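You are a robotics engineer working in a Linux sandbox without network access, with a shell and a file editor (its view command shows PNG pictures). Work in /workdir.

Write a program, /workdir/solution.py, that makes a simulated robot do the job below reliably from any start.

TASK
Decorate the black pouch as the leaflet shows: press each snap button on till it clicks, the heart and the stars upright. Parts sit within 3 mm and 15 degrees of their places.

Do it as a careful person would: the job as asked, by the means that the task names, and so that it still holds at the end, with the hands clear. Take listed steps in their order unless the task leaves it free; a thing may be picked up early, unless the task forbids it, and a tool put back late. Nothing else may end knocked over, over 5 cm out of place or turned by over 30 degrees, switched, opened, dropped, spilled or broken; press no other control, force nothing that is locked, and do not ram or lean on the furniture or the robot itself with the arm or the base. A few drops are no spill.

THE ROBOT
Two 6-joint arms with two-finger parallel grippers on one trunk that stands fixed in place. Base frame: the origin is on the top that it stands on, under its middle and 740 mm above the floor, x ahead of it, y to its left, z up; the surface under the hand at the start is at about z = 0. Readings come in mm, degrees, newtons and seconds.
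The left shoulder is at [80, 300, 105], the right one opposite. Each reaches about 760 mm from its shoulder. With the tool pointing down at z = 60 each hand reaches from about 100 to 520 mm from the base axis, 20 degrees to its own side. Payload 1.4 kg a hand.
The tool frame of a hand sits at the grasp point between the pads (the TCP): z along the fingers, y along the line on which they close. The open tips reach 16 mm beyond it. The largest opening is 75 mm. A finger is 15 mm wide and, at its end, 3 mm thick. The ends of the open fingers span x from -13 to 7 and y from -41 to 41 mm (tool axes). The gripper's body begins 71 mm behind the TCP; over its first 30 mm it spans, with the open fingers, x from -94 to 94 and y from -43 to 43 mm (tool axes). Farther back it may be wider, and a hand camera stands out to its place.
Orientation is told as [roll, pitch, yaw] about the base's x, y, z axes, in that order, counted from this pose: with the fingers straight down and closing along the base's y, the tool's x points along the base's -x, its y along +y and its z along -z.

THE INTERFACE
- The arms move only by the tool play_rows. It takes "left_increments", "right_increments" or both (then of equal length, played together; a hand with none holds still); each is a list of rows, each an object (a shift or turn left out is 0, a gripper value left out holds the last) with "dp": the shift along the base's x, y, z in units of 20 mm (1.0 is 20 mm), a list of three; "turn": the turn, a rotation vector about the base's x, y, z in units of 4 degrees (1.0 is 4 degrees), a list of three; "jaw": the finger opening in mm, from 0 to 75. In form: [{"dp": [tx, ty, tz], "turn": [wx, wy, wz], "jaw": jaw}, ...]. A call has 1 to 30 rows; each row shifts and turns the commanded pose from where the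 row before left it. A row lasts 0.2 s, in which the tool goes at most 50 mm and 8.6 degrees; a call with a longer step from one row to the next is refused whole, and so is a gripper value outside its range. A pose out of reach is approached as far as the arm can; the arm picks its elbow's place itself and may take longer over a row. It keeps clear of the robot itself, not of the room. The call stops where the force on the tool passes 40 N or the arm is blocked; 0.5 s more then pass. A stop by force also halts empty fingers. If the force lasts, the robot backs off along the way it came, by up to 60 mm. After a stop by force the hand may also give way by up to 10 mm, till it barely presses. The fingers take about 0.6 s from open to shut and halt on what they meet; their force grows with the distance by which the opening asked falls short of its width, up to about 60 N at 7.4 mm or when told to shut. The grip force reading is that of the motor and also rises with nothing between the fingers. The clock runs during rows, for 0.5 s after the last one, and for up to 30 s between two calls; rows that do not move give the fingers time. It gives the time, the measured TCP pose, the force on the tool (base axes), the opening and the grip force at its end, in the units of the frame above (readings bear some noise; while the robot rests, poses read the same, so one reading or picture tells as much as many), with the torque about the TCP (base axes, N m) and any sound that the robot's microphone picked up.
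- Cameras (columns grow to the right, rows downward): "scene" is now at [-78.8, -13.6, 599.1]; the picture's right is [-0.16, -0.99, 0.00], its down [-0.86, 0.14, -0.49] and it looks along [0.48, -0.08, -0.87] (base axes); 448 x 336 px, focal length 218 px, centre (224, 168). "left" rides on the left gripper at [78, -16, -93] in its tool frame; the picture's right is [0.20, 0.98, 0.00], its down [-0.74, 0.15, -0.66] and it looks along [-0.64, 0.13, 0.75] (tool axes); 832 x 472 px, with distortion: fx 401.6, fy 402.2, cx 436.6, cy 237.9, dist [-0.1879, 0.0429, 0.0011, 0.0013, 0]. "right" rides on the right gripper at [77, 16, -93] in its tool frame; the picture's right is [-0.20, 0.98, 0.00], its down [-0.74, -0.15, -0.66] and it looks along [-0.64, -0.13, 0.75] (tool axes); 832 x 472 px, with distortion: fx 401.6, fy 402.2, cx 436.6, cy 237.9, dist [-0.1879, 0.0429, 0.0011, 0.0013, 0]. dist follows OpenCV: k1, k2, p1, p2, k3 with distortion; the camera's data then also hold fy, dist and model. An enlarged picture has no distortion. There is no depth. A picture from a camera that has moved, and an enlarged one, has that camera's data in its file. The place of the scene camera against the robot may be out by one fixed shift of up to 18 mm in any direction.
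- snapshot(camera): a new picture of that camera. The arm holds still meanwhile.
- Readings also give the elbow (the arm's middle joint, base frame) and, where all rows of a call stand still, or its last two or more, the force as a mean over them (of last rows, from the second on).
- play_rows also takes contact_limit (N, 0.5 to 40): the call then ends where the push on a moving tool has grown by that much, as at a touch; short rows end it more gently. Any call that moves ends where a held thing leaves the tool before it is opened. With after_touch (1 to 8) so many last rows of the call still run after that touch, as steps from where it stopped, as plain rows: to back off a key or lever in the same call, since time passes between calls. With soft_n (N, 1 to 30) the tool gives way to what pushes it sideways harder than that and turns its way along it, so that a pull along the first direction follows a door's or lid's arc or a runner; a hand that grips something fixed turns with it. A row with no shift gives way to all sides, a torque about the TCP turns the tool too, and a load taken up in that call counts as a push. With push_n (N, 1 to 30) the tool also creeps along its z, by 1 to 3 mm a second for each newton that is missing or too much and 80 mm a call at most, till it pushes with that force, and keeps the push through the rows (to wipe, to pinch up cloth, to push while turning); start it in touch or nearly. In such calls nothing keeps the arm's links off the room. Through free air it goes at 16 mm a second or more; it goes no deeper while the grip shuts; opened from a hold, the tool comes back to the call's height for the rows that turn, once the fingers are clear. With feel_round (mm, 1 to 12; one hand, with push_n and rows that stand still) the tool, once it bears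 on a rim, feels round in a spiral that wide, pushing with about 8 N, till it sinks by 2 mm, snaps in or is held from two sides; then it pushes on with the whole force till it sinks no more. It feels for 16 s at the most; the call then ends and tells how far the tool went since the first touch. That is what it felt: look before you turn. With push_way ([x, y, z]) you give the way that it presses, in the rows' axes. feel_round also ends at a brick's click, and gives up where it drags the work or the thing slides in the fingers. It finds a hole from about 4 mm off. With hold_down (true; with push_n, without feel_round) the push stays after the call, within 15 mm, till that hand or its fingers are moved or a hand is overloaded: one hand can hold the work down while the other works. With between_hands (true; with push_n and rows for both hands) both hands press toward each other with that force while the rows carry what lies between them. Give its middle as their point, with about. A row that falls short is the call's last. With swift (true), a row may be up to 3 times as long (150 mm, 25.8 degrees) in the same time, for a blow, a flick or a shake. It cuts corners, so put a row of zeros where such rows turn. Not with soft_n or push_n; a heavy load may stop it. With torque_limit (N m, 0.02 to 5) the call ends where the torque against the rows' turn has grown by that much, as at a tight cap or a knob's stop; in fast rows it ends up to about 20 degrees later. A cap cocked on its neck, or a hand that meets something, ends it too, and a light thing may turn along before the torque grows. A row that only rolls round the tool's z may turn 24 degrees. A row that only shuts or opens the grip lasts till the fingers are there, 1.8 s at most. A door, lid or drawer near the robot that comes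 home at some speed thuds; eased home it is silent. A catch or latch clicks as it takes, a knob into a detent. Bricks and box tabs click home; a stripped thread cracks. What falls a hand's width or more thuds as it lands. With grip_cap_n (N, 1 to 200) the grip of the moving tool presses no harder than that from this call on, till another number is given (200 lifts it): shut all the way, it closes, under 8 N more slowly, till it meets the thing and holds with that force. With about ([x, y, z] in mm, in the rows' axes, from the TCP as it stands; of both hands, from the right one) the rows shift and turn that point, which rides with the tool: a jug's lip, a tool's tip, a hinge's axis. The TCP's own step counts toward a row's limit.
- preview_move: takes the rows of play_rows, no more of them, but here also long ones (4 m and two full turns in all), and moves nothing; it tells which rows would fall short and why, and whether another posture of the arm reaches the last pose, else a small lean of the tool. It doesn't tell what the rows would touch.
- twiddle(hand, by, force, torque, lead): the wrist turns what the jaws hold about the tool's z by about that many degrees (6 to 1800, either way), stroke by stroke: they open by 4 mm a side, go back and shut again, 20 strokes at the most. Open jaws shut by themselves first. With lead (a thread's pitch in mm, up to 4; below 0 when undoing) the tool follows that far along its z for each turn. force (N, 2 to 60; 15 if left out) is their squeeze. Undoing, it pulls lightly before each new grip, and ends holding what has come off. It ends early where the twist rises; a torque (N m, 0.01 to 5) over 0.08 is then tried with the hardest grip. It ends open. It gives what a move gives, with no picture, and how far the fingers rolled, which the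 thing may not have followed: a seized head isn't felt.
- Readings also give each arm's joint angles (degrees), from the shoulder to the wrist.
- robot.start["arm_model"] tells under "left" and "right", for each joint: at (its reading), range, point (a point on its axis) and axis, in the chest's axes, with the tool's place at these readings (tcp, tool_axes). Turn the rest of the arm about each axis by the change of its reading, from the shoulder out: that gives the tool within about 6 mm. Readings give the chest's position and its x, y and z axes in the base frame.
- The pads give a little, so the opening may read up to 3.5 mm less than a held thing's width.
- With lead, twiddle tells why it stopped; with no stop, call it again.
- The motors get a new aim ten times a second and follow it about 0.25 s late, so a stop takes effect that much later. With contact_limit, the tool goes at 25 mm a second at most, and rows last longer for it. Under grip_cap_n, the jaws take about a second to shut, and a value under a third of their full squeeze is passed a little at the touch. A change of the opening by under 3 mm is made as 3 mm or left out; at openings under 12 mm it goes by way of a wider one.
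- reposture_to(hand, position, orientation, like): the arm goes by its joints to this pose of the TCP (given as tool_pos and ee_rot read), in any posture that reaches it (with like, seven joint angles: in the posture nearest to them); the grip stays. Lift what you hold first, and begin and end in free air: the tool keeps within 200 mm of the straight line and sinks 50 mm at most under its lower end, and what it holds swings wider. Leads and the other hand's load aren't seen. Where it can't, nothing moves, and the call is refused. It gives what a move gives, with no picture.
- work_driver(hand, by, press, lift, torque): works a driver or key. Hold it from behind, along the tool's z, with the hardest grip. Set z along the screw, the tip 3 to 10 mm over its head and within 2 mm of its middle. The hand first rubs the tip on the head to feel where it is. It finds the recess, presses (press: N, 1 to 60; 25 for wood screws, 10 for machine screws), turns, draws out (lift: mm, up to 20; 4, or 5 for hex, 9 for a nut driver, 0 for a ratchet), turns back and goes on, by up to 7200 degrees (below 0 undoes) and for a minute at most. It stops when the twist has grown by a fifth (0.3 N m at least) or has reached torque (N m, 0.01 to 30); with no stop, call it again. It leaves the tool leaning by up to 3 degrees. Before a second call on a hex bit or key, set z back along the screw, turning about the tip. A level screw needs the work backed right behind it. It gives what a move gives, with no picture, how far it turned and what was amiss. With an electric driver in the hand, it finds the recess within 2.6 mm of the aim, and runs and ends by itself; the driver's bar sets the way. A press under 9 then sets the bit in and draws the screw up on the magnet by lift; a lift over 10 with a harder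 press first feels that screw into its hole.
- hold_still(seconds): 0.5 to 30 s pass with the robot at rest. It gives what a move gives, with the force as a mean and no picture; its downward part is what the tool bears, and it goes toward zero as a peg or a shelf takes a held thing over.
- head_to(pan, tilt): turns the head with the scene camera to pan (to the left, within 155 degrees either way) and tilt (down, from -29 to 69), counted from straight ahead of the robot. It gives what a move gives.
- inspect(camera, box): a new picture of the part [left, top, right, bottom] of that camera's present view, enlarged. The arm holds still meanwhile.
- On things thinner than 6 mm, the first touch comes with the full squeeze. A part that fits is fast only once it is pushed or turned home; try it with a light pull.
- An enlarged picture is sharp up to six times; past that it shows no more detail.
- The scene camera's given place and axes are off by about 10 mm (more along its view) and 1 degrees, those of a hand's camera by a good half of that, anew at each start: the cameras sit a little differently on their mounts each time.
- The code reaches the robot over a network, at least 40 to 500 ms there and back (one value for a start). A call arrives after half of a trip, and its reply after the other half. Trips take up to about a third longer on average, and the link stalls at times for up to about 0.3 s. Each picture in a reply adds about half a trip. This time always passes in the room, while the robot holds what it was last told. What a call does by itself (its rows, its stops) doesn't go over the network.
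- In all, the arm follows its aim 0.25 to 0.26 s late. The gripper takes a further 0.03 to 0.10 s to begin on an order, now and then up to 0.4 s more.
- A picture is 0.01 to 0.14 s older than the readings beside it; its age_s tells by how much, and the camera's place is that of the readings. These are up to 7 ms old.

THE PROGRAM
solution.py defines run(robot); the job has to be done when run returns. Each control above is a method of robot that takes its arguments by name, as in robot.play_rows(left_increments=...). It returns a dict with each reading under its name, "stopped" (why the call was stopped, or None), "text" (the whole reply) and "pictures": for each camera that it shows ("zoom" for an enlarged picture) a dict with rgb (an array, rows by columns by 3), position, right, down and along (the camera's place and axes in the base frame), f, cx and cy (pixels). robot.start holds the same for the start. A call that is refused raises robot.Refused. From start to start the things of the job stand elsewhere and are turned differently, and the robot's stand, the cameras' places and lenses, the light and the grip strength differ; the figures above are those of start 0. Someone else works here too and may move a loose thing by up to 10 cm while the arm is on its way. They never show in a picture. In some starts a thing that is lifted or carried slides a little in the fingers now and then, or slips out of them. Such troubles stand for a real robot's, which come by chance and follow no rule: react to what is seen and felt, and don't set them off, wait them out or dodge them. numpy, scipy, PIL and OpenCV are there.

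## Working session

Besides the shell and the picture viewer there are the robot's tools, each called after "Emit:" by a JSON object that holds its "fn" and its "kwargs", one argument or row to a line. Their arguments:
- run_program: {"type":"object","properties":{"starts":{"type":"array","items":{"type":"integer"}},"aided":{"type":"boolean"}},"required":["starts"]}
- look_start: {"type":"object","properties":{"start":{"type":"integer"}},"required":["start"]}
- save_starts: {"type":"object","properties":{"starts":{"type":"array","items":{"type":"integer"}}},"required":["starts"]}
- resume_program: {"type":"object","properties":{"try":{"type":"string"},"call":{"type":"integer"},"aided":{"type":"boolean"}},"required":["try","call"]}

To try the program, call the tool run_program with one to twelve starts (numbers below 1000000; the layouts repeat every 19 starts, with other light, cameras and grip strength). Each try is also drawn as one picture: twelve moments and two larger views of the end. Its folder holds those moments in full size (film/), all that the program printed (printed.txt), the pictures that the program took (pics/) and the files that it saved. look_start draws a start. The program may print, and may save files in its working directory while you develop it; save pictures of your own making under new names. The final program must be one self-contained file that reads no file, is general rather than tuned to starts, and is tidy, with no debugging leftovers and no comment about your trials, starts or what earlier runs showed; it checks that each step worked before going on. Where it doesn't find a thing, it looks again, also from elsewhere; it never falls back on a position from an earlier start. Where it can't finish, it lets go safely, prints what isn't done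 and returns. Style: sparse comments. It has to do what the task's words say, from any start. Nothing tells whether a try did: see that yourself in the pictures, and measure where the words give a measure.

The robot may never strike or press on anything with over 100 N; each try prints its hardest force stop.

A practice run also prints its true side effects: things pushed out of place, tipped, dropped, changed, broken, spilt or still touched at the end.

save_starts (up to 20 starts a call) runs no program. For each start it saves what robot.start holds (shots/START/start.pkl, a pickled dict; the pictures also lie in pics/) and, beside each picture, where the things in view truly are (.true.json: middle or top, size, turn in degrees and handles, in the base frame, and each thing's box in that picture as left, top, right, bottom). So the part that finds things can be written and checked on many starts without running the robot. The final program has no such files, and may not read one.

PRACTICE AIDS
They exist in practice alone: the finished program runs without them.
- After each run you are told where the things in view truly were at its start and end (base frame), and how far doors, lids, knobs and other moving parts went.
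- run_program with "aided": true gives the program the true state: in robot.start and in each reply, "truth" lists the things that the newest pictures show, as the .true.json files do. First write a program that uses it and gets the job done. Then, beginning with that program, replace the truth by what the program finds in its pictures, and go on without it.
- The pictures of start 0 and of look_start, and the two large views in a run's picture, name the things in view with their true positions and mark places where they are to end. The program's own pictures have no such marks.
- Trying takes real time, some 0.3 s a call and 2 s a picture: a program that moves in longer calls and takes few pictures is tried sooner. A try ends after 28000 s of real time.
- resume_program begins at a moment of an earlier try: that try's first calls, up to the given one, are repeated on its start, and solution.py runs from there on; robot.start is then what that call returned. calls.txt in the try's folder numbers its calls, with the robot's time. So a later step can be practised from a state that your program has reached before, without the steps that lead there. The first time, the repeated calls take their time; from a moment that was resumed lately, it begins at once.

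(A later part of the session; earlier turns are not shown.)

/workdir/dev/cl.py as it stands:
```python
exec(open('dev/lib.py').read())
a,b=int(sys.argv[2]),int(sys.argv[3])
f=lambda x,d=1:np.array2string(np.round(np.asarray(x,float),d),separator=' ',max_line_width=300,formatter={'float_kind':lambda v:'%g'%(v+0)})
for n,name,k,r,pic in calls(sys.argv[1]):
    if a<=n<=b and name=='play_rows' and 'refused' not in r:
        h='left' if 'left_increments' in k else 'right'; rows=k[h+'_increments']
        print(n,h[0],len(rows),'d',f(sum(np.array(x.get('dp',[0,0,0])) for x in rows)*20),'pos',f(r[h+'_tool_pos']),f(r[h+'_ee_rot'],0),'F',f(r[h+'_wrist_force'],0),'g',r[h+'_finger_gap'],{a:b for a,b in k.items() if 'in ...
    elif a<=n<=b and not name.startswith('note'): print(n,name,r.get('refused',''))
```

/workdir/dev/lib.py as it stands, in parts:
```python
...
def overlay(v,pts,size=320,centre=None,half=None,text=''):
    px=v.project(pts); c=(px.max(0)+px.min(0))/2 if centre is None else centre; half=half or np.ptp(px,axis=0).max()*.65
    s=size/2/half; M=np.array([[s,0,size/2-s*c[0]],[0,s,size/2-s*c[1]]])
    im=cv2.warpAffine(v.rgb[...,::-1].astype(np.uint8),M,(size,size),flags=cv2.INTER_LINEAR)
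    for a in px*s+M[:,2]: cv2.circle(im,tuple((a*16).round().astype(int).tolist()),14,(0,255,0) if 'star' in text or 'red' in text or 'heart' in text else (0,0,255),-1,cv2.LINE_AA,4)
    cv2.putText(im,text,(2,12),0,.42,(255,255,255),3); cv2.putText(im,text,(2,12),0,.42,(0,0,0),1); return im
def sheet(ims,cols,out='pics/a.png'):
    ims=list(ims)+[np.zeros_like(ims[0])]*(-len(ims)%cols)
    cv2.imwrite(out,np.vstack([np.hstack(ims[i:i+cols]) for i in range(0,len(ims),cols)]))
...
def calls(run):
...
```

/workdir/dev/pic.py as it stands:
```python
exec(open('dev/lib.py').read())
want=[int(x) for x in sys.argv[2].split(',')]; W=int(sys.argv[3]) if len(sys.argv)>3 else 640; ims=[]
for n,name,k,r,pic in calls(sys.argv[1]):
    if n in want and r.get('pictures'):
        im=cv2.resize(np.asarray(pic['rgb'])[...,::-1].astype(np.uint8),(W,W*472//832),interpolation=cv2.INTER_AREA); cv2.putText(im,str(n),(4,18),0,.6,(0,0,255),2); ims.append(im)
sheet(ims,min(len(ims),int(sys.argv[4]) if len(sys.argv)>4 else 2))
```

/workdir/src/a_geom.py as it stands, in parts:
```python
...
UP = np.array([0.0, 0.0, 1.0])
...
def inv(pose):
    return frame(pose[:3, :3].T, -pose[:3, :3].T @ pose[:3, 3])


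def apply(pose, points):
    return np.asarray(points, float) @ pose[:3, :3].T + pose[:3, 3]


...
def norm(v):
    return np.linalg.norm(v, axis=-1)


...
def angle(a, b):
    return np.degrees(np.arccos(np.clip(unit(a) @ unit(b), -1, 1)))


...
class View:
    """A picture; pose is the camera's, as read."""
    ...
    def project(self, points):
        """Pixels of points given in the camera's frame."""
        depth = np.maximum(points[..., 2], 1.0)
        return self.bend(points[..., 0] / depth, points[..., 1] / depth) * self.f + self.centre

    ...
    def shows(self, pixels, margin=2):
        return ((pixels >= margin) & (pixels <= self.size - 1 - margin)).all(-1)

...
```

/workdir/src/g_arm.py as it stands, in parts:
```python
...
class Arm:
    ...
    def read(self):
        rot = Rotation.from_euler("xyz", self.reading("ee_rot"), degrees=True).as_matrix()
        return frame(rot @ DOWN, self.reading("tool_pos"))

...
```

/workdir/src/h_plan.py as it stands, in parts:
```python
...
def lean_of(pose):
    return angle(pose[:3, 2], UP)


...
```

Emit:
{"fn": "run_program", "kwargs": {
  "starts": [25,7,0,1,2,3,4,9,11,13],
  "aided": true
}}

```text
start 25: the program ran to its end; ended at 631 s after 427 calls; force stops 0; side effects: none; picture: runs/030_start25/film.png
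truly, at the start (base frame, mm): leather pouch middle [346.0, 88.0, 7.0], turned -95.0 degrees; round snap button middle [149.0, 209.0, 8.0], turned -162.0 degrees; star snap button middle [387.0, 399.0, 6.0], turned 74.0 degrees; round snap button middle [401.0, 307.0, 8.0], turned 105.0 degrees; round snap button middle [170.0, -71.0, 8.0], turned -4.0 degrees; round snap button middle [122.0, -18.0, 8.0], turned 62.0 degrees; heart snap button middle [463.0, -141.0, 7.0], turned 111.0 degrees; star snap button middle [201.0, 183.0, 6.0], turned 153.0 degrees; round snap button middle [216.0, -116.0, 8.0], turned -45.0 degrees; spare snap button middle [318.0, 374.0, 17.0], turned -90.0 degrees; button board middle [295.0, 330.0, 6.0], turned -90.0 degrees; leaflet middle [557.0, 131.0, 133.0], turned -95.0 degrees; spare snap button middle [318.0, -110.0, 17.0], turned -90.0 degrees; button board middle [295.0, -110.0, 6.0], turned -90.0 degrees; suede tassel middle [649.0, -220.0, 305.0], turned -96.0 degrees
truly, at the end (base frame, mm): leather pouch middle [346.0, 86.0, 7.0], turned -95.0 degrees; round snap button middle [379.0, 50.0, 23.0], turned 114.0 degrees; star snap button middle [387.0, 399.0, 6.0], turned 74.0 degrees; round snap button middle [338.0, 163.0, 23.0], turned 133.0 degrees; round snap button middle [401.0, 307.0, 8.0], turned 105.0 degrees; round snap button middle [170.0, -71.0, 8.0], turned -4.0 degrees; round snap button middle [356.0, 26.0, 23.0], turned -93.0 degrees; heart snap button middle [348.0, 86.0, 22.0], turned -95.0 degrees; star snap button middle [312.0, 117.0, 21.0], turned 120.0 degrees; round snap button middle [216.0, -116.0, 8.0], turned -45.0 degrees; spare snap button middle [318.0, -110.0, 17.0], turned -90.0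 degrees; button board middle [295.0, -110.0, 6.0], turned -90.0 degrees; leaflet middle [557.0, 131.0, 133.0], turned -95.0 degrees; button board middle [295.0, 330.0, 6.0], turned -90.0 degrees; scrap tray middle [215.0, -615.0, 11.0], turned -90.0 degrees; suede tassel middle [649.0, -220.0, 305.0], turned -96.0 degrees
pop
seated [0, 1, 3, 7, 8]

start 7: the program ran to its end; ended at 1044 s after 514 calls; force stops 0; side effects: none; picture: runs/030_start7/film.png
truly, at the start (base frame, mm): leather pouch middle [305.0, 160.0, 7.0], turned -90.0 degrees; round snap button middle [376.0, 304.0, 8.0], turned 40.0 degrees; star snap button middle [272.0, 295.0, 12.0], turned 5.0 degrees; round snap button middle [184.0, 479.0, 8.0], turned -67.0 degrees; round snap button middle [407.0, 109.0, 8.0], turned 107.0 degrees; round snap button middle [444.0, 242.0, 8.0], turned -115.0 degrees; round snap button middle [407.0, -103.0, 8.0], turned 111.0 degrees; heart snap button middle [473.0, -142.0, 7.0], turned 113.0 degrees; star snap button middle [182.0, 109.0, 6.0], turned -131.0 degrees; round snap button middle [375.0, -190.0, 8.0], turned 114.0 degrees; button board middle [287.0, 381.0, 6.0], turned -86.0 degrees; leaflet middle [587.0, 115.0, 133.0], turned -90.0 degrees; spare snap button middle [318.0, -60.0, 17.0], turned -90.0 degrees; button board middle [295.0, -60.0, 6.0], turned -90.0 degrees; suede tassel middle [649.0, -170.0, 305.0], turned -96.0 degrees
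truly, at the end (base frame, mm): leather pouch middle [306.0, 158.0, 7.0], turned -90.0 degrees; round snap button middle [341.0, 125.0, 23.0], turned 69.0 degrees; round snap button middle [407.0, 109.0, 8.0], turned 107.0 degrees; round snap button middle [375.0, -190.0, 8.0], turned 114.0 degrees; scrap tray middle [215.0, -565.0, 11.0], turned -90.0 degrees; bead bar middle [235.0, -765.0, 70.0], turned -90.0 degrees
drop
GAVE UP 8 no loose blue button is to be seen
seated [0, 1, 3, 7]

start 0: the program ran to its end; ended at 754 s after 490 calls; force stops 0; side effects: none; picture: runs/030_start0/film.png
truly, at the start (base frame, mm): leather pouch middle [305.0, -140.0, 7.0], turned -90.0 degrees; round snap button middle [158.0, -61.0, 8.0], turned -96.0 degrees; star snap button middle [426.0, -17.0, 6.0], turned -126.0 degrees; round snap button middle [216.0, 59.0, 8.0], turned 95.0 degrees; round snap button middle [361.0, 221.0, 8.0], turned -23.0 degrees; round snap button middle [132.0, 99.0, 8.0], turned -82.0 degrees; round snap button middle [391.0, -320.0, 8.0], turned -21.0 degrees; round snap button middle [301.0, -464.0, 8.0], turned 30.0 degrees; heart snap button middle [422.0, -219.0, 7.0], turned 46.0 degrees; star snap button middle [434.0, -395.0, 6.0], turned 123.0 degrees; round snap button middle [191.0, -157.0, 8.0], turned 96.0 degrees; spare snap button middle [318.0, -360.0, 17.0], turned -90.0 degrees; button board middle [295.0, -360.0, 6.0], turned -90.0 degrees; spare snap button middle [318.0, 124.0, 17.0], turned -90.0 degrees; leaflet middle [584.0, -135.0, 133.0], turned -91.0 degrees; button board middle [295.0, 80.0, 6.0], turned -90.0 degrees
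truly, at the end (base frame, mm): leather pouch middle [305.0, -140.0, 7.0], turned -90.0 degrees; round snap button middle [341.0, -173.0, 23.0], turned -6.0 degrees; star snap button middle [270.0, -113.0, 21.0], turned -162.0 degrees; round snap button middle [290.0, -65.0, 23.0], turned 98.0 degrees; round snap button middle [391.0, -320.0, 8.0], turned -21.0 degrees; round snap button middle [320.0, -200.0, 23.0], turned 63.0 degrees; heart snap button middle [307.0, -140.0, 22.0], turned -92.0 degrees; star snap button middle [434.0, -395.0, 6.0], turned 123.0 degrees; round snap button middle [191.0, -157.0, 8.0], turned 96.0 degrees; spare snap button middle [318.0, -360.0, 17.0], turned -90.0 degrees; button board middle [295.0, -360.0, 6.0], turned -90.0 degrees; leaflet middle [584.0, -135.0, 133.0], turned -91.0 degrees; button board middle [295.0, 80.0, 6.0], turned -90.0 degrees; spare snap button middle [318.0, 124.0, 17.0], turned -90.0 degrees
drop
seated [0, 1, 3, 7, 8]

start 1: the program ran to its end; ended at 1107 s after 561 calls; force stops 0; side effects: none; picture: runs/030_start1/film.png
truly, at the start (base frame, mm): leather pouch middle [338.0, 126.0, 7.0], turned -178.0 degrees; round snap button middle [167.0, 286.0, 8.0], turned 18.0 degrees; star snap button middle [464.0, 343.0, 6.0], turned 117.0 degrees; round snap button middle [178.0, -242.0, 8.0], turned 53.0 degrees; round snap button middle [416.0, -251.0, 8.0], turned -63.0 degrees; heart snap button middle [186.0, -121.0, 7.0], turned -93.0 degrees; star snap button middle [410.0, -92.0, 6.0], turned 109.0 degrees; spare snap button middle [318.0, 324.0, 17.0], turned -90.0 degrees; button board middle [295.0, 280.0, 6.0], turned -90.0 degrees; button board middle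 [295.0, -160.0, 6.0], turned -90.0 degrees; suede tassel middle [649.0, -270.0, 305.0], turned -96.0 degrees; suede tassel middle [649.0, -360.0, 305.0], turned -91.0 degrees; suede tassel middle [649.0, -450.0, 305.0], turned -86.0 degrees; leaflet middle [586.0, -1.0, 133.0], turned -88.0 degrees; scrap tray middle [215.0, -665.0, 11.0], turned -90.0 degrees
truly, at the end (base frame, mm): leather pouch middle [339.0, 127.0, 7.0], turned -179.0 degrees; round snap button middle [306.0, 90.0, 23.0], turned -57.0 degrees; round snap button middle [160.0, -19.0, 8.0], turned 84.0 degrees; round snap button middle [215.0, 412.0, 8.0], turned 58.0 degrees; round snap button middle [184.0, -33.0, 5.0], turned -164.0 degrees; round snap button middle [279.0, 110.0, 23.0], turned 14.0 degrees; heart snap button middle [339.0, 125.0, 22.0], turned -178.0 degrees; star snap button middle [364.0, 162.0, 21.0], turned 110.0 degrees; round snap button middle [317.0, -20.0, 8.0], turned 10.0 degrees; button board middle [295.0, 280.0, 6.0], turned -90.0 degrees; button board middle [295.0, -160.0, 6.0], turned -90.0 degrees; spare snap button middle [318.0, -160.0, 17.0], turned -90.0 degrees; leaflet middle [586.0, -1.0, 133.0], turned -88.0 degrees
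drop
GAVE UP 3 no loose red button is to be seen
seated [0, 1, 7, 8]

start 2: the program ran to its end; ended at 592 s after 428 calls; force stops 0; side effects: none; picture: runs/030_start2/film.png
truly, at the start (base frame, mm): leather pouch middle [255.0, 210.0, 7.0], turned -90.0 degrees; round snap button middle [119.0, 223.0, 8.0], turned -94.0 degrees; star snap button middle [105.0, 458.0, 6.0], turned 108.0 degrees; round snap button middle [360.0, 456.0, 8.0], turned -10.0 degrees; round snap button middle [337.0, 362.0, 8.0], turned 116.0 degrees; round snap button middle [350.0, -108.0, 8.0], turned -175.0 degrees; heart snap button middle [154.0, 15.0, 7.0], turned 6.0 degrees; star snap button middle [143.0, -77.0, 6.0], turned -124.0 degrees; round snap button middle [115.0, 145.0, 8.0], turned 79.0 degrees; leaflet middle [520.0, 243.0, 133.0], turned -89.0 degrees; button board middle [245.0, 430.0, 6.0], turned -90.0 degrees; suede tassel middle [599.0, -300.0, 305.0], turned -86.0 degrees; suede tassel middle [599.0, -210.0, 305.0], turned -91.0 degrees; suede tassel middle [599.0, -120.0, 305.0], turned -96.0 degrees; spare snap button middle [268.0, -10.0, 17.0], turned -90.0 degrees; scrap tray middle [165.0, -515.0, 11.0], turned -90.0 degrees
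truly, at the end (base frame, mm): leather pouch middle [255.0, 210.0, 7.0], turned -90.0 degrees; round snap button middle [291.0, 178.0, 23.0], turned -38.0 degrees; star snap button middle [219.0, 239.0, 21.0], turned 54.0 degrees; round snap button middle [240.0, 286.0, 23.0], turned -84.0 degrees; round snap button middle [337.0, 362.0, 8.0], turned 116.0 degrees; round snap button middle [260.0, 539.0, 8.0], turned -6.0 degrees; round snap button middle [350.0, -108.0, 8.0], turned -175.0 degrees; round snap button middle [271.0, 151.0, 23.0], turned -162.0 degrees; heart snap button middle [257.0, 210.0, 22.0], turned -90.0 degrees; star snap button middle [143.0, -77.0, 6.0], turned -124.0 degrees; spare snap button middle [268.0, -10.0, 17.0], turned -90.0 degrees; button board middle [245.0, -10.0, 6.0], turned -90.0 degrees; scrap tray middle [165.0, -515.0, 11.0], turned -90.0 degrees; leaflet middle [520.0, 243.0, 133.0], turned -89.0 degrees; button board middle [245.0, 430.0, 6.0], turned -90.0 degrees; spare snap button middle [268.0, 474.0, 17.0], turned -90.0 degrees
pop
seated [0, 1, 3, 7, 8]

start 3: the program ran to its end; ended at 1672 s after 733 calls; force stops 0; side effects: none; picture: runs/030_start3/film.png
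truly, at the start (base frame, mm): leather pouch middle [275.0, 86.0, 7.0], turned 92.0 degrees; round snap button middle [165.0, 152.0, 8.0], turned -20.0 degrees; star snap button middle [272.0, 406.0, 6.0], turned 136.0 degrees; round snap button middle [208.0, 290.0, 8.0], turned -145.0 degrees; round snap button middle [291.0, -55.0, 8.0], turned 101.0 degrees; round snap button middle [426.0, 319.0, 8.0], turned 16.0 degrees; round snap button middle [395.0, -123.0, 8.0], turned 180.0 degrees; round snap button middle [110.0, -171.0, 8.0], turned 87.0 degrees; heart snap button middle [409.0, -229.0, 7.0], turned -153.0 degrees; star snap button middle [193.0, -241.0, 6.0], turned -90.0 degrees; round snap button middle [414.0, 16.0, 8.0], turned -162.0 degrees; spare snap button middle [318.0, 324.0, 17.0], turned -90.0 degrees; button board middle [295.0, 280.0, 6.0], turned -90.0 degrees; spare snap button middle [318.0, -160.0, 17.0], turned -90.0 degrees; button board middle [295.0, -160.0, 6.0], turned -90.0 degrees; suede tassel middle [649.0, -270.0, 305.0], turned -96.0 degrees
truly, at the end (base frame, mm): leather pouch middle [276.0, 86.0, 7.0], turned 92.0 degrees; round snap button middle [188.0, -5.0, 8.0], turned -165.0 degrees; star snap button middle [311.0, 58.0, 21.0], turned 163.0 degrees; round snap button middle [293.0, 11.0, 23.0], turned -94.0 degrees; round snap button middle [291.0, -55.0, 8.0], turned 101.0 degrees; round snap button middle [426.0, 319.0, 8.0], turned 16.0 degrees; round snap button middle [395.0, -123.0, 8.0], turned 180.0 degrees; round snap button middle [259.0, 145.0, 23.0], turned 167.0 degrees; heart snap button middle [396.0, -387.0, 7.0], turned -128.0 degrees; star snap button middle [193.0, -241.0, 6.0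], turned -90.0 degrees; round snap button middle [414.0, 16.0, 8.0], turned -162.0 degrees; button board middle [295.0, 280.0, 6.0], turned -90.0 degrees; spare snap button middle [318.0, 324.0, 17.0], turned -90.0 degrees; button board middle [295.0, -160.0, 6.0], turned -90.0 degrees; spare snap button middle [318.0, -160.0, 17.0], turned -90.0 degrees; leaflet middle [569.0, 15.0, 133.0], turned -97.0 degrees
drop
GAVE UP 0 no loose heart button is to be seen
GAVE UP 7 no loose teal button is to be seen
seated [1, 3, 8]

start 4: the program ran to its end; ended at 502 s after 354 calls; force stops 0; side effects: none; picture: runs/030_start4/film.png
truly, at the start (base frame, mm): leather pouch middle [305.0, 160.0, 7.0], turned -90.0 degrees; star snap button middle [423.0, 239.0, 6.0], turned 178.0 degrees; round snap button middle [392.0, 400.0, 8.0], turned 75.0 degrees; round snap button middle [414.0, 295.0, 8.0], turned 15.0 degrees; button board middle [295.0, 380.0, 6.0], turned -90.0 degrees; spare snap button middle [318.0, 424.0, 17.0], turned -90.0 degrees; leaflet middle [566.0, 135.0, 133.0], turned -94.0 degrees; button board middle [295.0, -60.0, 6.0], turned -90.0 degrees; suede tassel middle [649.0, -260.0, 305.0], turned -91.0 degrees; suede tassel middle [649.0, -350.0, 305.0], turned -86.0 degrees; suede tassel middle [649.0, -170.0, 305.0], turned -96.0 degrees; scrap tray middle [215.0, -565.0, 11.0], turned -90.0 degrees
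truly, at the end (base frame, mm): leather pouch middle [305.0, 160.0, 7.0], turned -90.0 degrees; round snap button middle [341.0, 127.0, 23.0], turned 63.0 degrees; round snap button middle [291.0, 235.0, 23.0], turned -79.0 degrees; round snap button middle [392.0, 400.0, 8.0], turned 75.0 degrees; round snap button middle [414.0, 295.0, 8.0], turned 15.0 degrees; round snap button middle [196.0, 23.0, 8.0], turned -85.0 degrees; round snap button middle [320.0, 100.0, 23.0], turned -134.0 degrees; heart snap button middle [307.0, 160.0, 22.0], turned -90.0 degrees; star snap button middle [269.0, 187.0, 21.0], turned 125.0 degrees; round snap button middle [207.0, -97.0, 8.0], turned 82.0 degrees; spare snap button middle [318.0, -60.0, 17.0], turned -90.0 degrees; button board middle [295.0, -60.0, 6.0], turned -90.0 degrees; leaflet middle [566.0, 135.0, 133.0], turned -94.0 degrees; button board middle [295.0, 380.0, 6.0], turned -90.0 degrees; spare snap button middle [318.0, 424.0, 17.0], turned -90.0 degrees; scrap tray middle [215.0, -565.0, 11.0], turned -90.0 degrees
pop
seated [0, 1, 3, 7, 8]

start 9: the program ran to its end; ended at 1213 s after 745 calls; force stops 0; side effects: none; picture: runs/030_start9/film.png
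truly, at the start (base frame, mm): leather pouch middle [305.0, 60.0, 7.0], turned -90.0 degrees; star snap button middle [396.0, 228.0, 6.0], turned -25.0 degrees; round snap button middle [139.0, 136.0, 8.0], turned 41.0 degrees; round snap button middle [69.0, 148.0, 8.0], turned 43.0 degrees; round snap button middle [398.0, 183.0, 8.0], turned -7.0 degrees; round snap button middle [422.0, -60.0, 8.0], turned -22.0 degrees; round snap button middle [352.0, -261.0, 8.0], turned 120.0 degrees; heart snap button middle [183.0, -126.0, 7.0], turned 14.0 degrees; star snap button middle [397.0, -126.0, 6.0], turned 57.0 degrees; spare snap button middle [318.0, 324.0, 17.0], turned -90.0 degrees; button board middle [295.0, 280.0, 6.0], turned -90.0 degrees; button board middle [295.0, -160.0, 6.0], turned -90.0 degrees; leaflet middle [572.0, 129.0, 133.0], turned -88.0 degrees; suede tassel middle [649.0, -270.0, 305.0], turned -96.0 degrees; suede tassel middle [649.0, -360.0, 305.0], turned -91.0 degrees; suede tassel middle [649.0, -450.0, 305.0], turned -86.0 degrees
truly, at the end (base frame, mm): leather pouch middle [300.0, 89.0, 7.0], turned -90.0 degrees; round snap button middle [335.0, 56.0, 23.0], turned -38.0 degrees; star snap button middle [396.0, 228.0, 6.0], turned -25.0 degrees; round snap button middle [285.0, 165.0, 23.0], turned 56.0 degrees; round snap button middle [398.0, 183.0, 8.0], turned -7.0 degrees; round snap button middle [422.0, -60.0, 8.0], turned -22.0 degrees; round snap button middle [317.0, -340.0, 8.0], turned -74.0 degrees; heart snap button middle [302.0, 89.0, 22.0], turned -92.0 degrees; star snap button middle [121.0, 5.0, 6.0], turned -6.0 degrees; round snap button middle [174.0, -23.0, 8.0], turned 29.0 degrees; scrap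 tray middle [215.0, -665.0, 11.0], turned -90.0 degrees; button board middle [295.0, -160.0, 6.0], turned -90.0 degrees; spare snap button middle [318.0, -160.0, 17.0], turned -90.0 degrees
drop
GAVE UP 1 the star button doesn't go on
GAVE UP 8 no loose blue button is to be seen
seated [0, 3, 7]

start 11: the program ran to its end; ended at 722 s after 373 calls; force stops 0; side effects: none; picture: runs/030_start11/film.png
truly, at the start (base frame, mm): leather pouch middle [365.0, 142.0, 7.0], turned -85.0 degrees; star snap button middle [371.0, 483.0, 6.0], turned 34.0 degrees; round snap button middle [265.0, 520.0, 8.0], turned 111.0 degrees; round snap button middle [235.0, 256.0, 8.0], turned 106.0 degrees; round snap button middle [215.0, 116.0, 8.0], turned -129.0 degrees; round snap button middle [177.0, -21.0, 8.0], turned 105.0 degrees; heart snap button middle [138.0, 98.0, 7.0], turned -162.0 degrees; star snap button middle [392.0, -11.0, 6.0], turned 105.0 degrees; round snap button middle [62.0, -79.0, 8.0], turned 87.0 degrees; spare snap button middle [318.0, 424.0, 17.0], turned -90.0 degrees; spare snap button middle [318.0, -60.0, 17.0], turned -90.0 degrees; button board middle [295.0, -60.0, 6.0], turned -90.0 degrees; button board middle [295.0, 380.0, 6.0], turned -90.0 degrees; suede tassel middle [649.0, -170.0, 305.0], turned -96.0 degrees; leaflet middle [573.0, 103.0, 133.0], turned -93.0 degrees
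truly, at the end (base frame, mm): leather pouch middle [365.0, 141.0, 7.0], turned -85.0 degrees; round snap button middle [404.0, 112.0, 23.0], turned 24.0 degrees; star snap button middle [371.0, 483.0, 6.0], turned 34.0 degrees; round snap button middle [343.0, 215.0, 23.0], turned -55.0 degrees; round snap button middle [385.0, 83.0, 23.0], turned 146.0 degrees; heart snap button middle [367.0, 142.0, 22.0], turned -84.0 degrees; star snap button middle [328.0, 165.0, 21.0], turned -157.0 degrees; round snap button middle [62.0, -79.0, 8.0], turned 87.0 degrees; spare snap button middle [321.0, -66.0, 17.0], turned -88.0 degrees; button board middle [298.0, -67.0, 6.0], turned -88.0 degrees; leaflet middle [573.0, 103.0, 133.0], turned -93.0 degrees; scrap tray middle [215.0, -565.0, 11.0], turned -90.0 degrees; button board middle [295.0, 380.0, 6.0], turned -90.0 degrees; suede tassel middle [649.0, -170.0, 305.0], turned -96.0 degrees
drop
seated [0, 1, 3, 7, 8]

start 13: the program ran to its end; ended at 745 s after 514 calls; force stops 0; side effects: none; picture: runs/030_start13/film.png
truly, at the start (base frame, mm): leather pouch middle [305.0, -240.0, 7.0], turned -90.0 degrees; round snap button middle [421.0, -166.0, 8.0], turned 160.0 degrees; star snap button middle [103.0, -93.0, 6.0], turned -54.0 degrees; round snap button middle [103.0, -146.0, 8.0], turned -155.0 degrees; round snap button middle [411.0, 35.0, 8.0], turned 119.0 degrees; round snap button middle [160.0, -262.0, 8.0], turned 140.0 degrees; round snap button middle [114.0, -445.0, 8.0], turned 58.0 degrees; round snap button middle [189.0, -150.0, 8.0], turned 149.0 degrees; heart snap button middle [386.0, -546.0, 7.0], turned 166.0 degrees; star snap button middle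 [170.0, -551.0, 6.0], turned -44.0 degrees; round snap button middle [415.0, -420.0, 8.0], turned 63.0 degrees; leaflet middle [562.0, -322.0, 133.0], turned -93.0 degrees; spare snap button middle [318.0, -460.0, 17.0], turned -90.0 degrees; button board middle [295.0, -460.0, 6.0], turned -90.0 degrees; spare snap button middle [318.0, 24.0, 17.0], turned -90.0 degrees; button board middle [295.0, -20.0, 6.0], turned -90.0 degrees
truly, at the end (base frame, mm): leather pouch middle [305.0, -240.0, 7.0], turned -90.0 degrees; round snap button middle [341.0, -273.0, 23.0], turned 11.0 degrees; star snap button middle [142.0, 16.0, 6.0], turned 142.0 degrees; round snap button middle [290.0, -165.0, 23.0], turned 62.0 degrees; round snap button middle [411.0, 35.0, 8.0], turned 119.0 degrees; round snap button middle [160.0, -262.0, 8.0], turned 140.0 degrees; round snap button middle [321.0, -300.0, 23.0], turned 135.0 degrees; heart snap button middle [307.0, -240.0, 22.0], turned -91.0 degrees; round snap button middle [415.0, -420.0, 8.0], turned 63.0 degrees; spare snap button middle [318.0, -460.0, 17.0], turned -90.0 degrees; button board middle [295.0, -460.0, 6.0], turned -90.0 degrees; leaflet middle [562.0, -322.0, 133.0], turned -93.0 degrees; button board middle [295.0, -20.0, 6.0], turned -90.0 degrees; spare snap button middle [318.0, 24.0, 17.0], turned -90.0 degrees
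drop
GAVE UP 1 the star button doesn't go on
seated [0, 3, 7, 8]
```

```bash
cd /workdir; cat > dev/drops.py <<'E'
exec(open('dev/lib.py').read())
f=lambda x,d=0:np.array2string(np.round(np.asarray(x,float),d),separator=' ',max_line_width=300,formatter={'float_kind':lambda v:'%g'%(v+0)})
for run in sys.argv[1:]:
    L=list(calls(run)); line=''; truth=[]; on=False
    for i,(n,name,k,r,pic) in enumerate(L):
        if r.get('truth'): truth=r['truth']
        if name=='note:drop':
            on=True; line+='\n  %d DROP %s'%(n,k['kind']); kind=k['kind']
        if not on: continue
        if name=='note:measure':
            if k['pose'] is None or k['q']<.68: line+=' m%d:%.2f'%(n,k['q'])
            else:
                W=k['cam']@k['pose']; t=min((t for t in truth if 'snap' in t['name']),key=lambda t:norm(np.array(t['centre'][:2])-W[:2,3]))
                line+=' M%d:%.2f/%d(%d)'%(n,k['q'],lean_of(W),t['tilt'])
        if name=='note:grasp': line+=' G%s%.0f/%d'%(k['h'][0],k['cost'],angle(k['grasp'][:3,2],-UP))
        if name=='note:nograsp': line+=' NOGRASP'
        if name=='note:relay': line+=' R%d>%d'%(k['lean'],lean_of(k['button']))
        if name=='note:topple': line+=' T%.0f'%k['cost']
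        if name=='note:setback' and 'purpose' not in k['text']: line+=' !%d %s!'%(n,k['text'][-28:].strip())
        if name=='note:snapped': line+=' OK'; on=False
    print(run[5:],line)
E
python dev/drops.py runs/030_start{7,0,1,3,9,11,13} | cut -c1-900
```

```text
030_start7 
  47 DROP heart M52:0.86/91(90) M55:0.86/91(90) M58:0.87/88(90) Gr43/68 R68>27 M85:0.96/18(18) Gl6/17 M91:0.91/16(18) Gl5/17 OK
  138 DROP star M143:0.94/18(19) Gl9/8 OK
  196 DROP red M201:0.74/2(0) M204:0.89/1(0) Gl1/0 R3>0 M231:0.91/1(0) Gl1/0 OK
  290 DROP teal M295:0.90/1(0) Gl1/0 OK
  350 DROP blue !405 se blue button is to be seen! !459 se blue button is to be seen! !514 se blue button is to be seen! !514 se blue button is to be seen! !514 se blue button is to be seen! !514 se blue button is to be seen! !514 se blue button is to be seen! !514 se blue button is to be seen! !514 se blue button is to be seen! !514 se blue button is to be seen! !514 se blue button is to be seen!
030_start0 
  39 DROP heart m44:0.13 m47:0.11 m50:0.00 m51:0.15 M54:0.76/178(180) Gr72/156 !62 button doesn't lie as it did! m77:0.00 m80:0.27 M81:0.83/179(180) Gl73/156 R152>111 m107:0.57 m110:0.55 M113:0.85/177(180) Gl90/172 !118 button doesn't lie as it did! M127:0.85/178(180) Gl93/172 R170>129 M153:0.84/178(180) Gl106/172 R170>129 !169 pose is now the measured one! M173:0.92/18(18) Gr22/26 M179:0.92/15(18) Gr17/17 OK
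  228 DROP star M233:0.89/91(90) M236:0.92/91(90) Gr36/52 R51>26 M258:0.94/11(15) Gr2/0 OK
  304 DROP red M309:0.91/2(0) Gr1/8 OK
  349 DROP teal M354:0.89/2(0) Gr3/8 R9>0 M381:0.91/1(0) Gr2/0 OK
  457 DROP blue M462:0.90/1(0) Gr1/0 OK
030_start1 
  57 DROP heart M62:0.78/15(18) Gl9/26 R54>13 M109:0.92/16(18) Gl8/17 R18>0 M129:0.94/15(18) Gl5/8 OK
  207 DROP star M212:0.94/1(0) Gr22/0 R0>0 M231:0.94/0(0) Gl3/0 M237:0.93/1(0) Gl2/0 OK
  279 DROP red !336 ose red button is to be seen! !390 ose red button is to be seen! !449 ose red button is to be seen! !449 ose red button is to be seen! !449 ose red button is to be seen! !449 ose red button is to be seen! !449 ose red button is to be seen! !449 ose red button is to be seen! !449 ose red button is to be seen! !449 ose red button is to be seen! !449 ose red button is to be seen! M452:0.89/0(0) Gl3/17
  463 DROP teal M468:0.89/0(0) Gl0/0 OK
  517 DROP blue M522:0.91/1(0) Gr11/17 OK
030_start3 
  47 DROP heart m59:0.36 m69:0.36 m78:0.40 m86:0.38 m91:0.40 m98:0.39 m122:0.39 m131:0.28 m134:0.38 m137:0.41 m146:0.18 m149:0.08 !149 e heart button is to be seen! m153:0.44 m169:0.39 m178:0.40 m186:0.39 m191:0.36 m198:0.41 m222:0.39 m232:0.17 m237:0.13 m240:0.19 m243:0.29 m246:0.43 m249:0.42 !252 e heart button is to be seen! m270:0.42 m279:0.42 m287:0.40 m292:0.41 m299:0.41 m321:0.27 m324:0.43 m327:0.41 m336:0.39 m344:0.15 m347:0.00 m350:0.00 m357:0.39 m360:0.25 m363:0.31 !363 e heart button is to be seen! !363 e heart button is to be seen! !363 e heart button is to be seen! !363 e heart button is to be seen! !363 e heart button is to be seen! !363 e heart button is to be seen! !363 e heart button is to be seen! !363 e heart button is to be seen! !363 e heart button is to be seen! m366:0.44 M369:0.93/0(0) Gl1/0
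  380 DROP star M385:0.95/0(0) Gl2/0 OK
  427 DROP red M432:0.90/2(0) Gl1/0 R13>0 M455:0.91/1(0) Gl1/0 OK
  498 DROP teal !553 se teal button is to be seen! !607 se teal button is to be seen! !662 se teal button is to be seen! !662 se teal button is to be seen! !662 se teal button is to be seen! !662 se teal button is to be seen! !662 se teal button is to be seen! !662 se teal button is to be seen! !662 se teal button is to be seen! !662 se teal button is to be seen! !662 se teal button is to be seen! M665:0.91/0(0) Gl8/26 M670:0.91/2(0) Gl7/26
  682 DROP blue M687:0.89/1(0) Gl2/0 R3>0 M707:0.90/1(0) Gl2/0 OK
030_start9 
  49 DROP heart M54:0.82/16(18) Gr17/17 OK
  111 DROP star m116:0.41 M119:0.90/1(180) Gl71/164 R163>122 M140:0.92/0(180) Gl85/156 R154>113 M163:0.90/1(180) Gl101/164 R163>122 M185:0.91/0(180) Gr107/180 M191:0.89/0(180) Gr107/172 R170>129 M215:0.91/1(180) Gr111/164 R166>125 M237:0.89/0(180) Gr107/180 R179>138 M262:0.87/1(180) Gl113/172 M268:0.91/0(180) Gl109/172 R172>131 M288:0.93/1(180) Gr111/172 M294:0.89/2(180) Gr112/172 R172>131 !310 he star button doesn't go on! !312 he star button doesn't go on! !312 he star button doesn't go on! !312 he star button doesn't go on! !312 he star button doesn't go on! !312 he star button doesn't go on! !312 he star button doesn't go on! !312 he star button doesn't go on! !312 he star button doesn't go on! !312 he star button doesn't go on! !312 he star button doesn't go on! M318:0.93/0(0) Gl1/0
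  330 DROP red M335:0.91/1(0) Gl1/0 OK
  416 DROP teal M423:0.89/1(0) Gl1/0 R3>0 M542:0.91/0(0) Gl1/0 OK
  587 DROP blue !641 se blue button is to be seen! !693 se blue button is to be seen! !745 se blue button is to be seen! !745 se blue button is to be seen! !745 se blue button is to be seen! !745 se blue button is to be seen! !745 se blue button is to be seen! !745 se blue button is to be seen! !745 se blue button is to be seen! !745 se blue button is to be seen! !745 se blue button is to be seen!
030_start11 
  36 DROP heart M41:0.93/17(18) Gl7/8 OK
  86 DROP star M91:0.84/19(19) Gl13/8 !97 left hand has met something! M102:0.84/18(19) Gl31/8 !109 left hand has met something! M124:0.96/18(19) Gr40/34 !132 right hand has met something! M138:0.96/18(19) Gr41/34 !146 button doesn't lie as it did! M151:0.96/18(19) Gl51/8 M157:0.84/18(19) Gl49/17 OK
  220 DROP red M225:0.90/1(0) Gl1/0 OK
  271 DROP teal M276:0.78/88(90) Gl46/52 R51>10 M304:0.89/0(0) Gl2/8 OK
  345 DROP blue M350:0.89/1(0) Gl1/0 OK
030_start13 
  37 DROP heart M42:0.92/14(18) Gr29/17 R11>0 M69:0.95/10(18) Gr8/17 !79 ght arm fell short of a pose! OK
  119 DROP star M124:0.91/1(180) Gr70/164 R161>120 M150:0.91/2(180) Gr83/156 R156>115 M169:0.91/3(180) Gr99/164 R165>124 M192:0.91/3(180) Gr106/180 R175>134 M218:0.91/0(180) Gr106/180 R178>137 M240:0.92/2(180) Gl107/180 M253:0.91/0(180) Gl105/180 R179>138 M278:0.91/2(180) Gl106/180 R179>138 M298:0.90/4(180) Gl107/172 R171>130 !318 he star button doesn't go on! !320 he star button doesn't go on! !320 he star button doesn't go on! !320 he star button doesn't go on! !320 he star button doesn't go on! !320 he star button doesn't go on! !320 he star button doesn't go on! !320 he star button doesn't go on! !320 he star button doesn't go on! !320 he star button doesn't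 go on! !320 he star button doesn't go on! M325:0.92/1(0) Gr0/0
  337 DROP red M342:0.92/2(0) Gr0/0 R8>0 M362:0.92/1(0) Gr0/0 OK
  409 DROP teal M414:0.90/1(0) Gr1/0 R9>0 M435:0.91/20(22) Gr3/0 OK
  481 DROP blue M488:0.87/2(0) Gr1/0 OK
```

```bash
cd /workdir; cat > dev/t58.py <<'E'
exec(open('dev/lib.py').read())
ims=[]
for run,a,b,where in (('7',350,400,None),('1',279,330,None),('3',498,550,None),('9',587,640,None),('3',47,140,None)):
  got=0; T=None; truth=[]; before=None
  for n,name,k,r,pic in calls('runs/030_start'+run):
    if r.get('truth'): truth=r['truth']
    if a<n<b:
        c=[t for t in truth if 'snap' in t['name'] and (t['tilt']>100 if a>100 else 'heart' in t['name'])]
        if c: T=c[0]
    if a<n<b and r.get('pictures') and T and got<6:
        v=View(pic); q=apply(inv(v.pose),T['centre'])
        if q[2]<20: continue
        px=v.project(q)
        if v.shows(px[None],15)[0]:
            got+=1; ims.append(overlay(v,q[None],200,px,35*v.f[0]/q[2],text='%s:%d %s'%(run,n,k['camera'])))
  print(run,T); ims+=[np.zeros((200,200,3),np.uint8)]*(6-got)
sheet(ims,6)
E
python dev/t58.py; python dev/cl.py runs/030_start3 47 58 | cut -c1-120
```

```text
7 {'name': 'round snap button', 'centre': [154.0, 15.0, 8.0], 'size': [20.0, 20.0, 16.0], 'yaw': -106.0, 'tilt': 180, 'foot_top_z': [0.0, 16.0]}
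1 {'name': 'round snap button', 'centre': [160.0, -19.0, 8.0], 'size': [20.0, 20.0, 16.0], 'yaw': 84.0, 'tilt': 180, 'foot_top_z': [0.0, 16.0]}
3 {'name': 'round snap button', 'centre': [188.0, -5.0, 8.0], 'size': [20.0, 20.0, 16.0], 'yaw': -165.0, 'tilt': 180, 'foot_top_z': [0.0, 16.0]}
9 {'name': 'round snap button', 'centre': [317.0, -340.0, 8.0], 'size': [20.0, 20.0, 16.0], 'yaw': -74.0, 'tilt': 180, 'foot_top_z': [0.0, 16.0]}
3 {'name': 'heart snap button', 'centre': [396.0, -387.0, 7.0], 'size': [27.0, 25.0, 14.0], 'yaw': -128.0, 'tilt': 180, 'foot_top_z': [0.0, 14.0]}
47 r 13 d [-63.5 -109.9 -13] pos [351.9 -344.4 62.3] [-7 -33 -34] F [3 0 1] g 25.9    
48 r 8 d [18 18 0] pos [369.7 -326.7 62.1] [-7 -33 -34] F [-1 -1 0] g 32.0    
49 r 2 d [0 0 0] pos [369.9 -326.7 62.5] [-7 -33 -34] F [-2 -1 0] g 0.0    
50 r 11 d [11.5 2.8 5.7] pos [381 -323.2 68.9] [0 4 -5] F [-1 0 -1] g 74.9    
51 snapshot 
52 r 9 d [-2.1 4.3 -1.7] pos [379.9 -319.6 65] [3 4 30] F [1 -1 1] g 74.9    
53 snapshot 
54 r 13 d [-0.3 -9.2 2.9] pos [378.9 -326.3 67.4] [-2 5 -40] F [1 0 0] g 74.9    
55 snapshot 
56 r 26 d [-422.3 -99.1 59.2] pos [-41.9 -428.9 127.9] [1 4 -132] F [0 0 0] g 74.9    
57 l 17 d [279.2 -142.9 -62.2] pos [220.9 300.2 64.9] [1 0 35] F [0 1 0] g 74.9    
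58 snapshot 
```

View /workdir/pics/a.png

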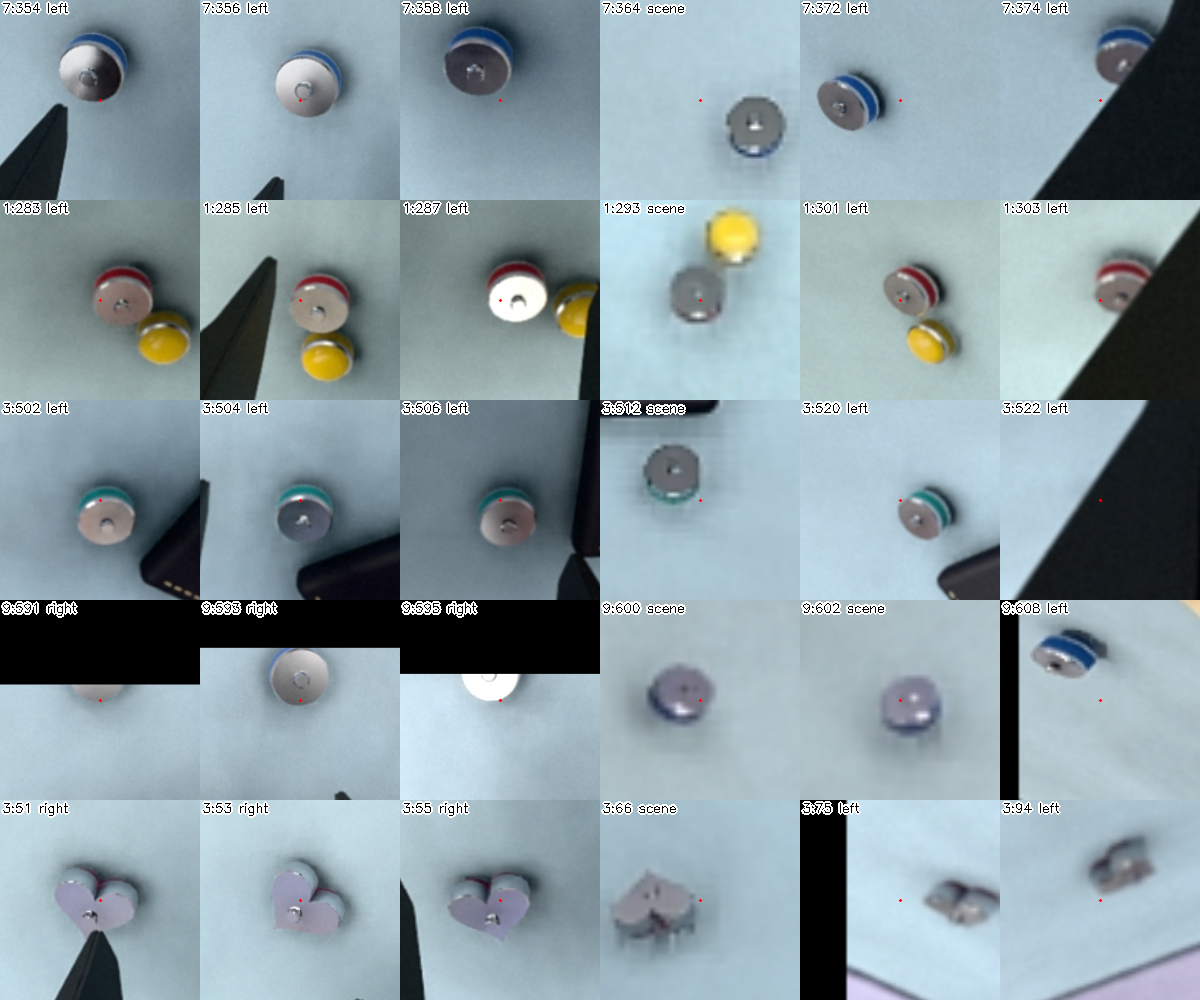

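```bash
cd /workdir; python dev/pic.py runs/030_start11 90,101,123,150 560 2; python dev/cl.py runs/030_start11 92 98 | cut -c1-130; python dev/rep.py runs/030_start9 416 560 grasp,relay,setback,attempt,push,touch,shut,snapped,measure | cut -c1-130; python - <<'E'
exec(open('dev/lib.py').read())
for run,name_ in(('runs/030_start9','pouch'),('runs/030_start11','board')):
  last={}
  for n,name,k,r,pic in calls(run):
    for t in r.get('truth') or []:
        if name_ in t['name']:
            key=round(t['centre'][1]/200)
            if key in last and norm(np.array(t['centre'])-last[key])>2.5: print(run,n,name,last[key],t['centre'])
            last[key]=t['centre']
E
```

```text
92 l 10 d [8.8 -48.3 2.1] pos [282.6 33.9 67.7] [1 12 3] F [2 -3 1] g 39.6    
93 l 8 d [-2.6 0.5 -26.7] pos [279.9 35.1 43.4] [1 13 3] F [-1 0 1] g 39.6    
94 inspect 
95 l 7 d [-4.5 -1.4 -20.3] pos [276.8 32.9 31.1] [0 12 2] F [3 -1 7] g 39.3    
96 l 2 d [1.5 0.2 8] pos [276.5 33.5 31.9] [0 13 3] F [0 0 2] g 39.6    
97 inspect 
98 l 3 d [3.7 0.4 19.6] pos [279.1 33.3 46] [0 13 3] F [0 1 -1] g 39.6    
417 setback 7 dropped on purpose
423 measure l teal 0.89 ('[201.6 -15.6 -1.1]', 1)
423 grasp l 1.5 tilt 0 q [-59 24 101 55 -1 59]
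432 shut [-1.4 -0.3 0.1] 18.7
440 attempt 0.0
443 push 14 -1.3 [3 -2 12] 
444 push 24 -2.3 [2 -1 20] 
447 touch [0.8 -1.9 2.2 -1.6 -5.3 72] 2.9
453 touch [0.7 -1.4 12.5 -1.7 -1.2 71.9] 15.9
456 attempt 2.9
462 push 14 -3.6 [2 -1 11] 
463 push 24 -4.8 [2 0 21] 
466 touch [0 -4 1.9 0 -4.1 71.3] 2.5
472 touch [-0.9 -2.8 13.7 -0.1 -0.1 71.3] 17.6
476 attempt 2.5
481 push 14 -4.6 [1 -1 11] 
482 push 30 -5.9 [1 2 25] 
485 touch [-0.6 -4.5 1.4 -0.9 -4.6 72.6] 1.8
491 touch [-1.1 -2.7 10.7 -0.5 -0.2 72.6] 13.7
495 attempt 1.8
503 push 14 -3.5 [2 -2 10] 
504 push 30 -4.5 [0 0 26] 
507 touch [1.4 -5 1.9 0 -4.4 70.1] 2.5
513 touch [1.1 -2.7 12 0 -0.3 70.1] 15.4
517 attempt 2.5
520 push 14 -4.3 [3 -1 12] 
521 push 30 -5.5 [0 1 25] 
524 touch [-1.9 -3.1 1.3 -0.3 -4.5 70.9] 1.7
530 touch [-0.2 -0.5 9 -0.6 0.1 70.8] 11.5
530 relay teal l cost -1.8 lean 3 -> 0 [190 45 0]
542 measure l teal 0.91 ('[191.3 43.4 2.6]', 1)
542 grasp l 0.9 tilt 0 q [-62 16 110 53 0 8]
550 shut [0.4 -1.7 0] 18.5
557 attempt 0.0
runs/030_start9 20 play_rows [305.0, 60.0, 7.0] [303.0, 86.0, 7.0]
runs/030_start9 21 snapshot [303.0, 86.0, 7.0] [303.0, 90.0, 7.0]
runs/030_start11 280 play_rows [295.0, -61.0, 6.0] [298.0, -66.0, 6.0]
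```

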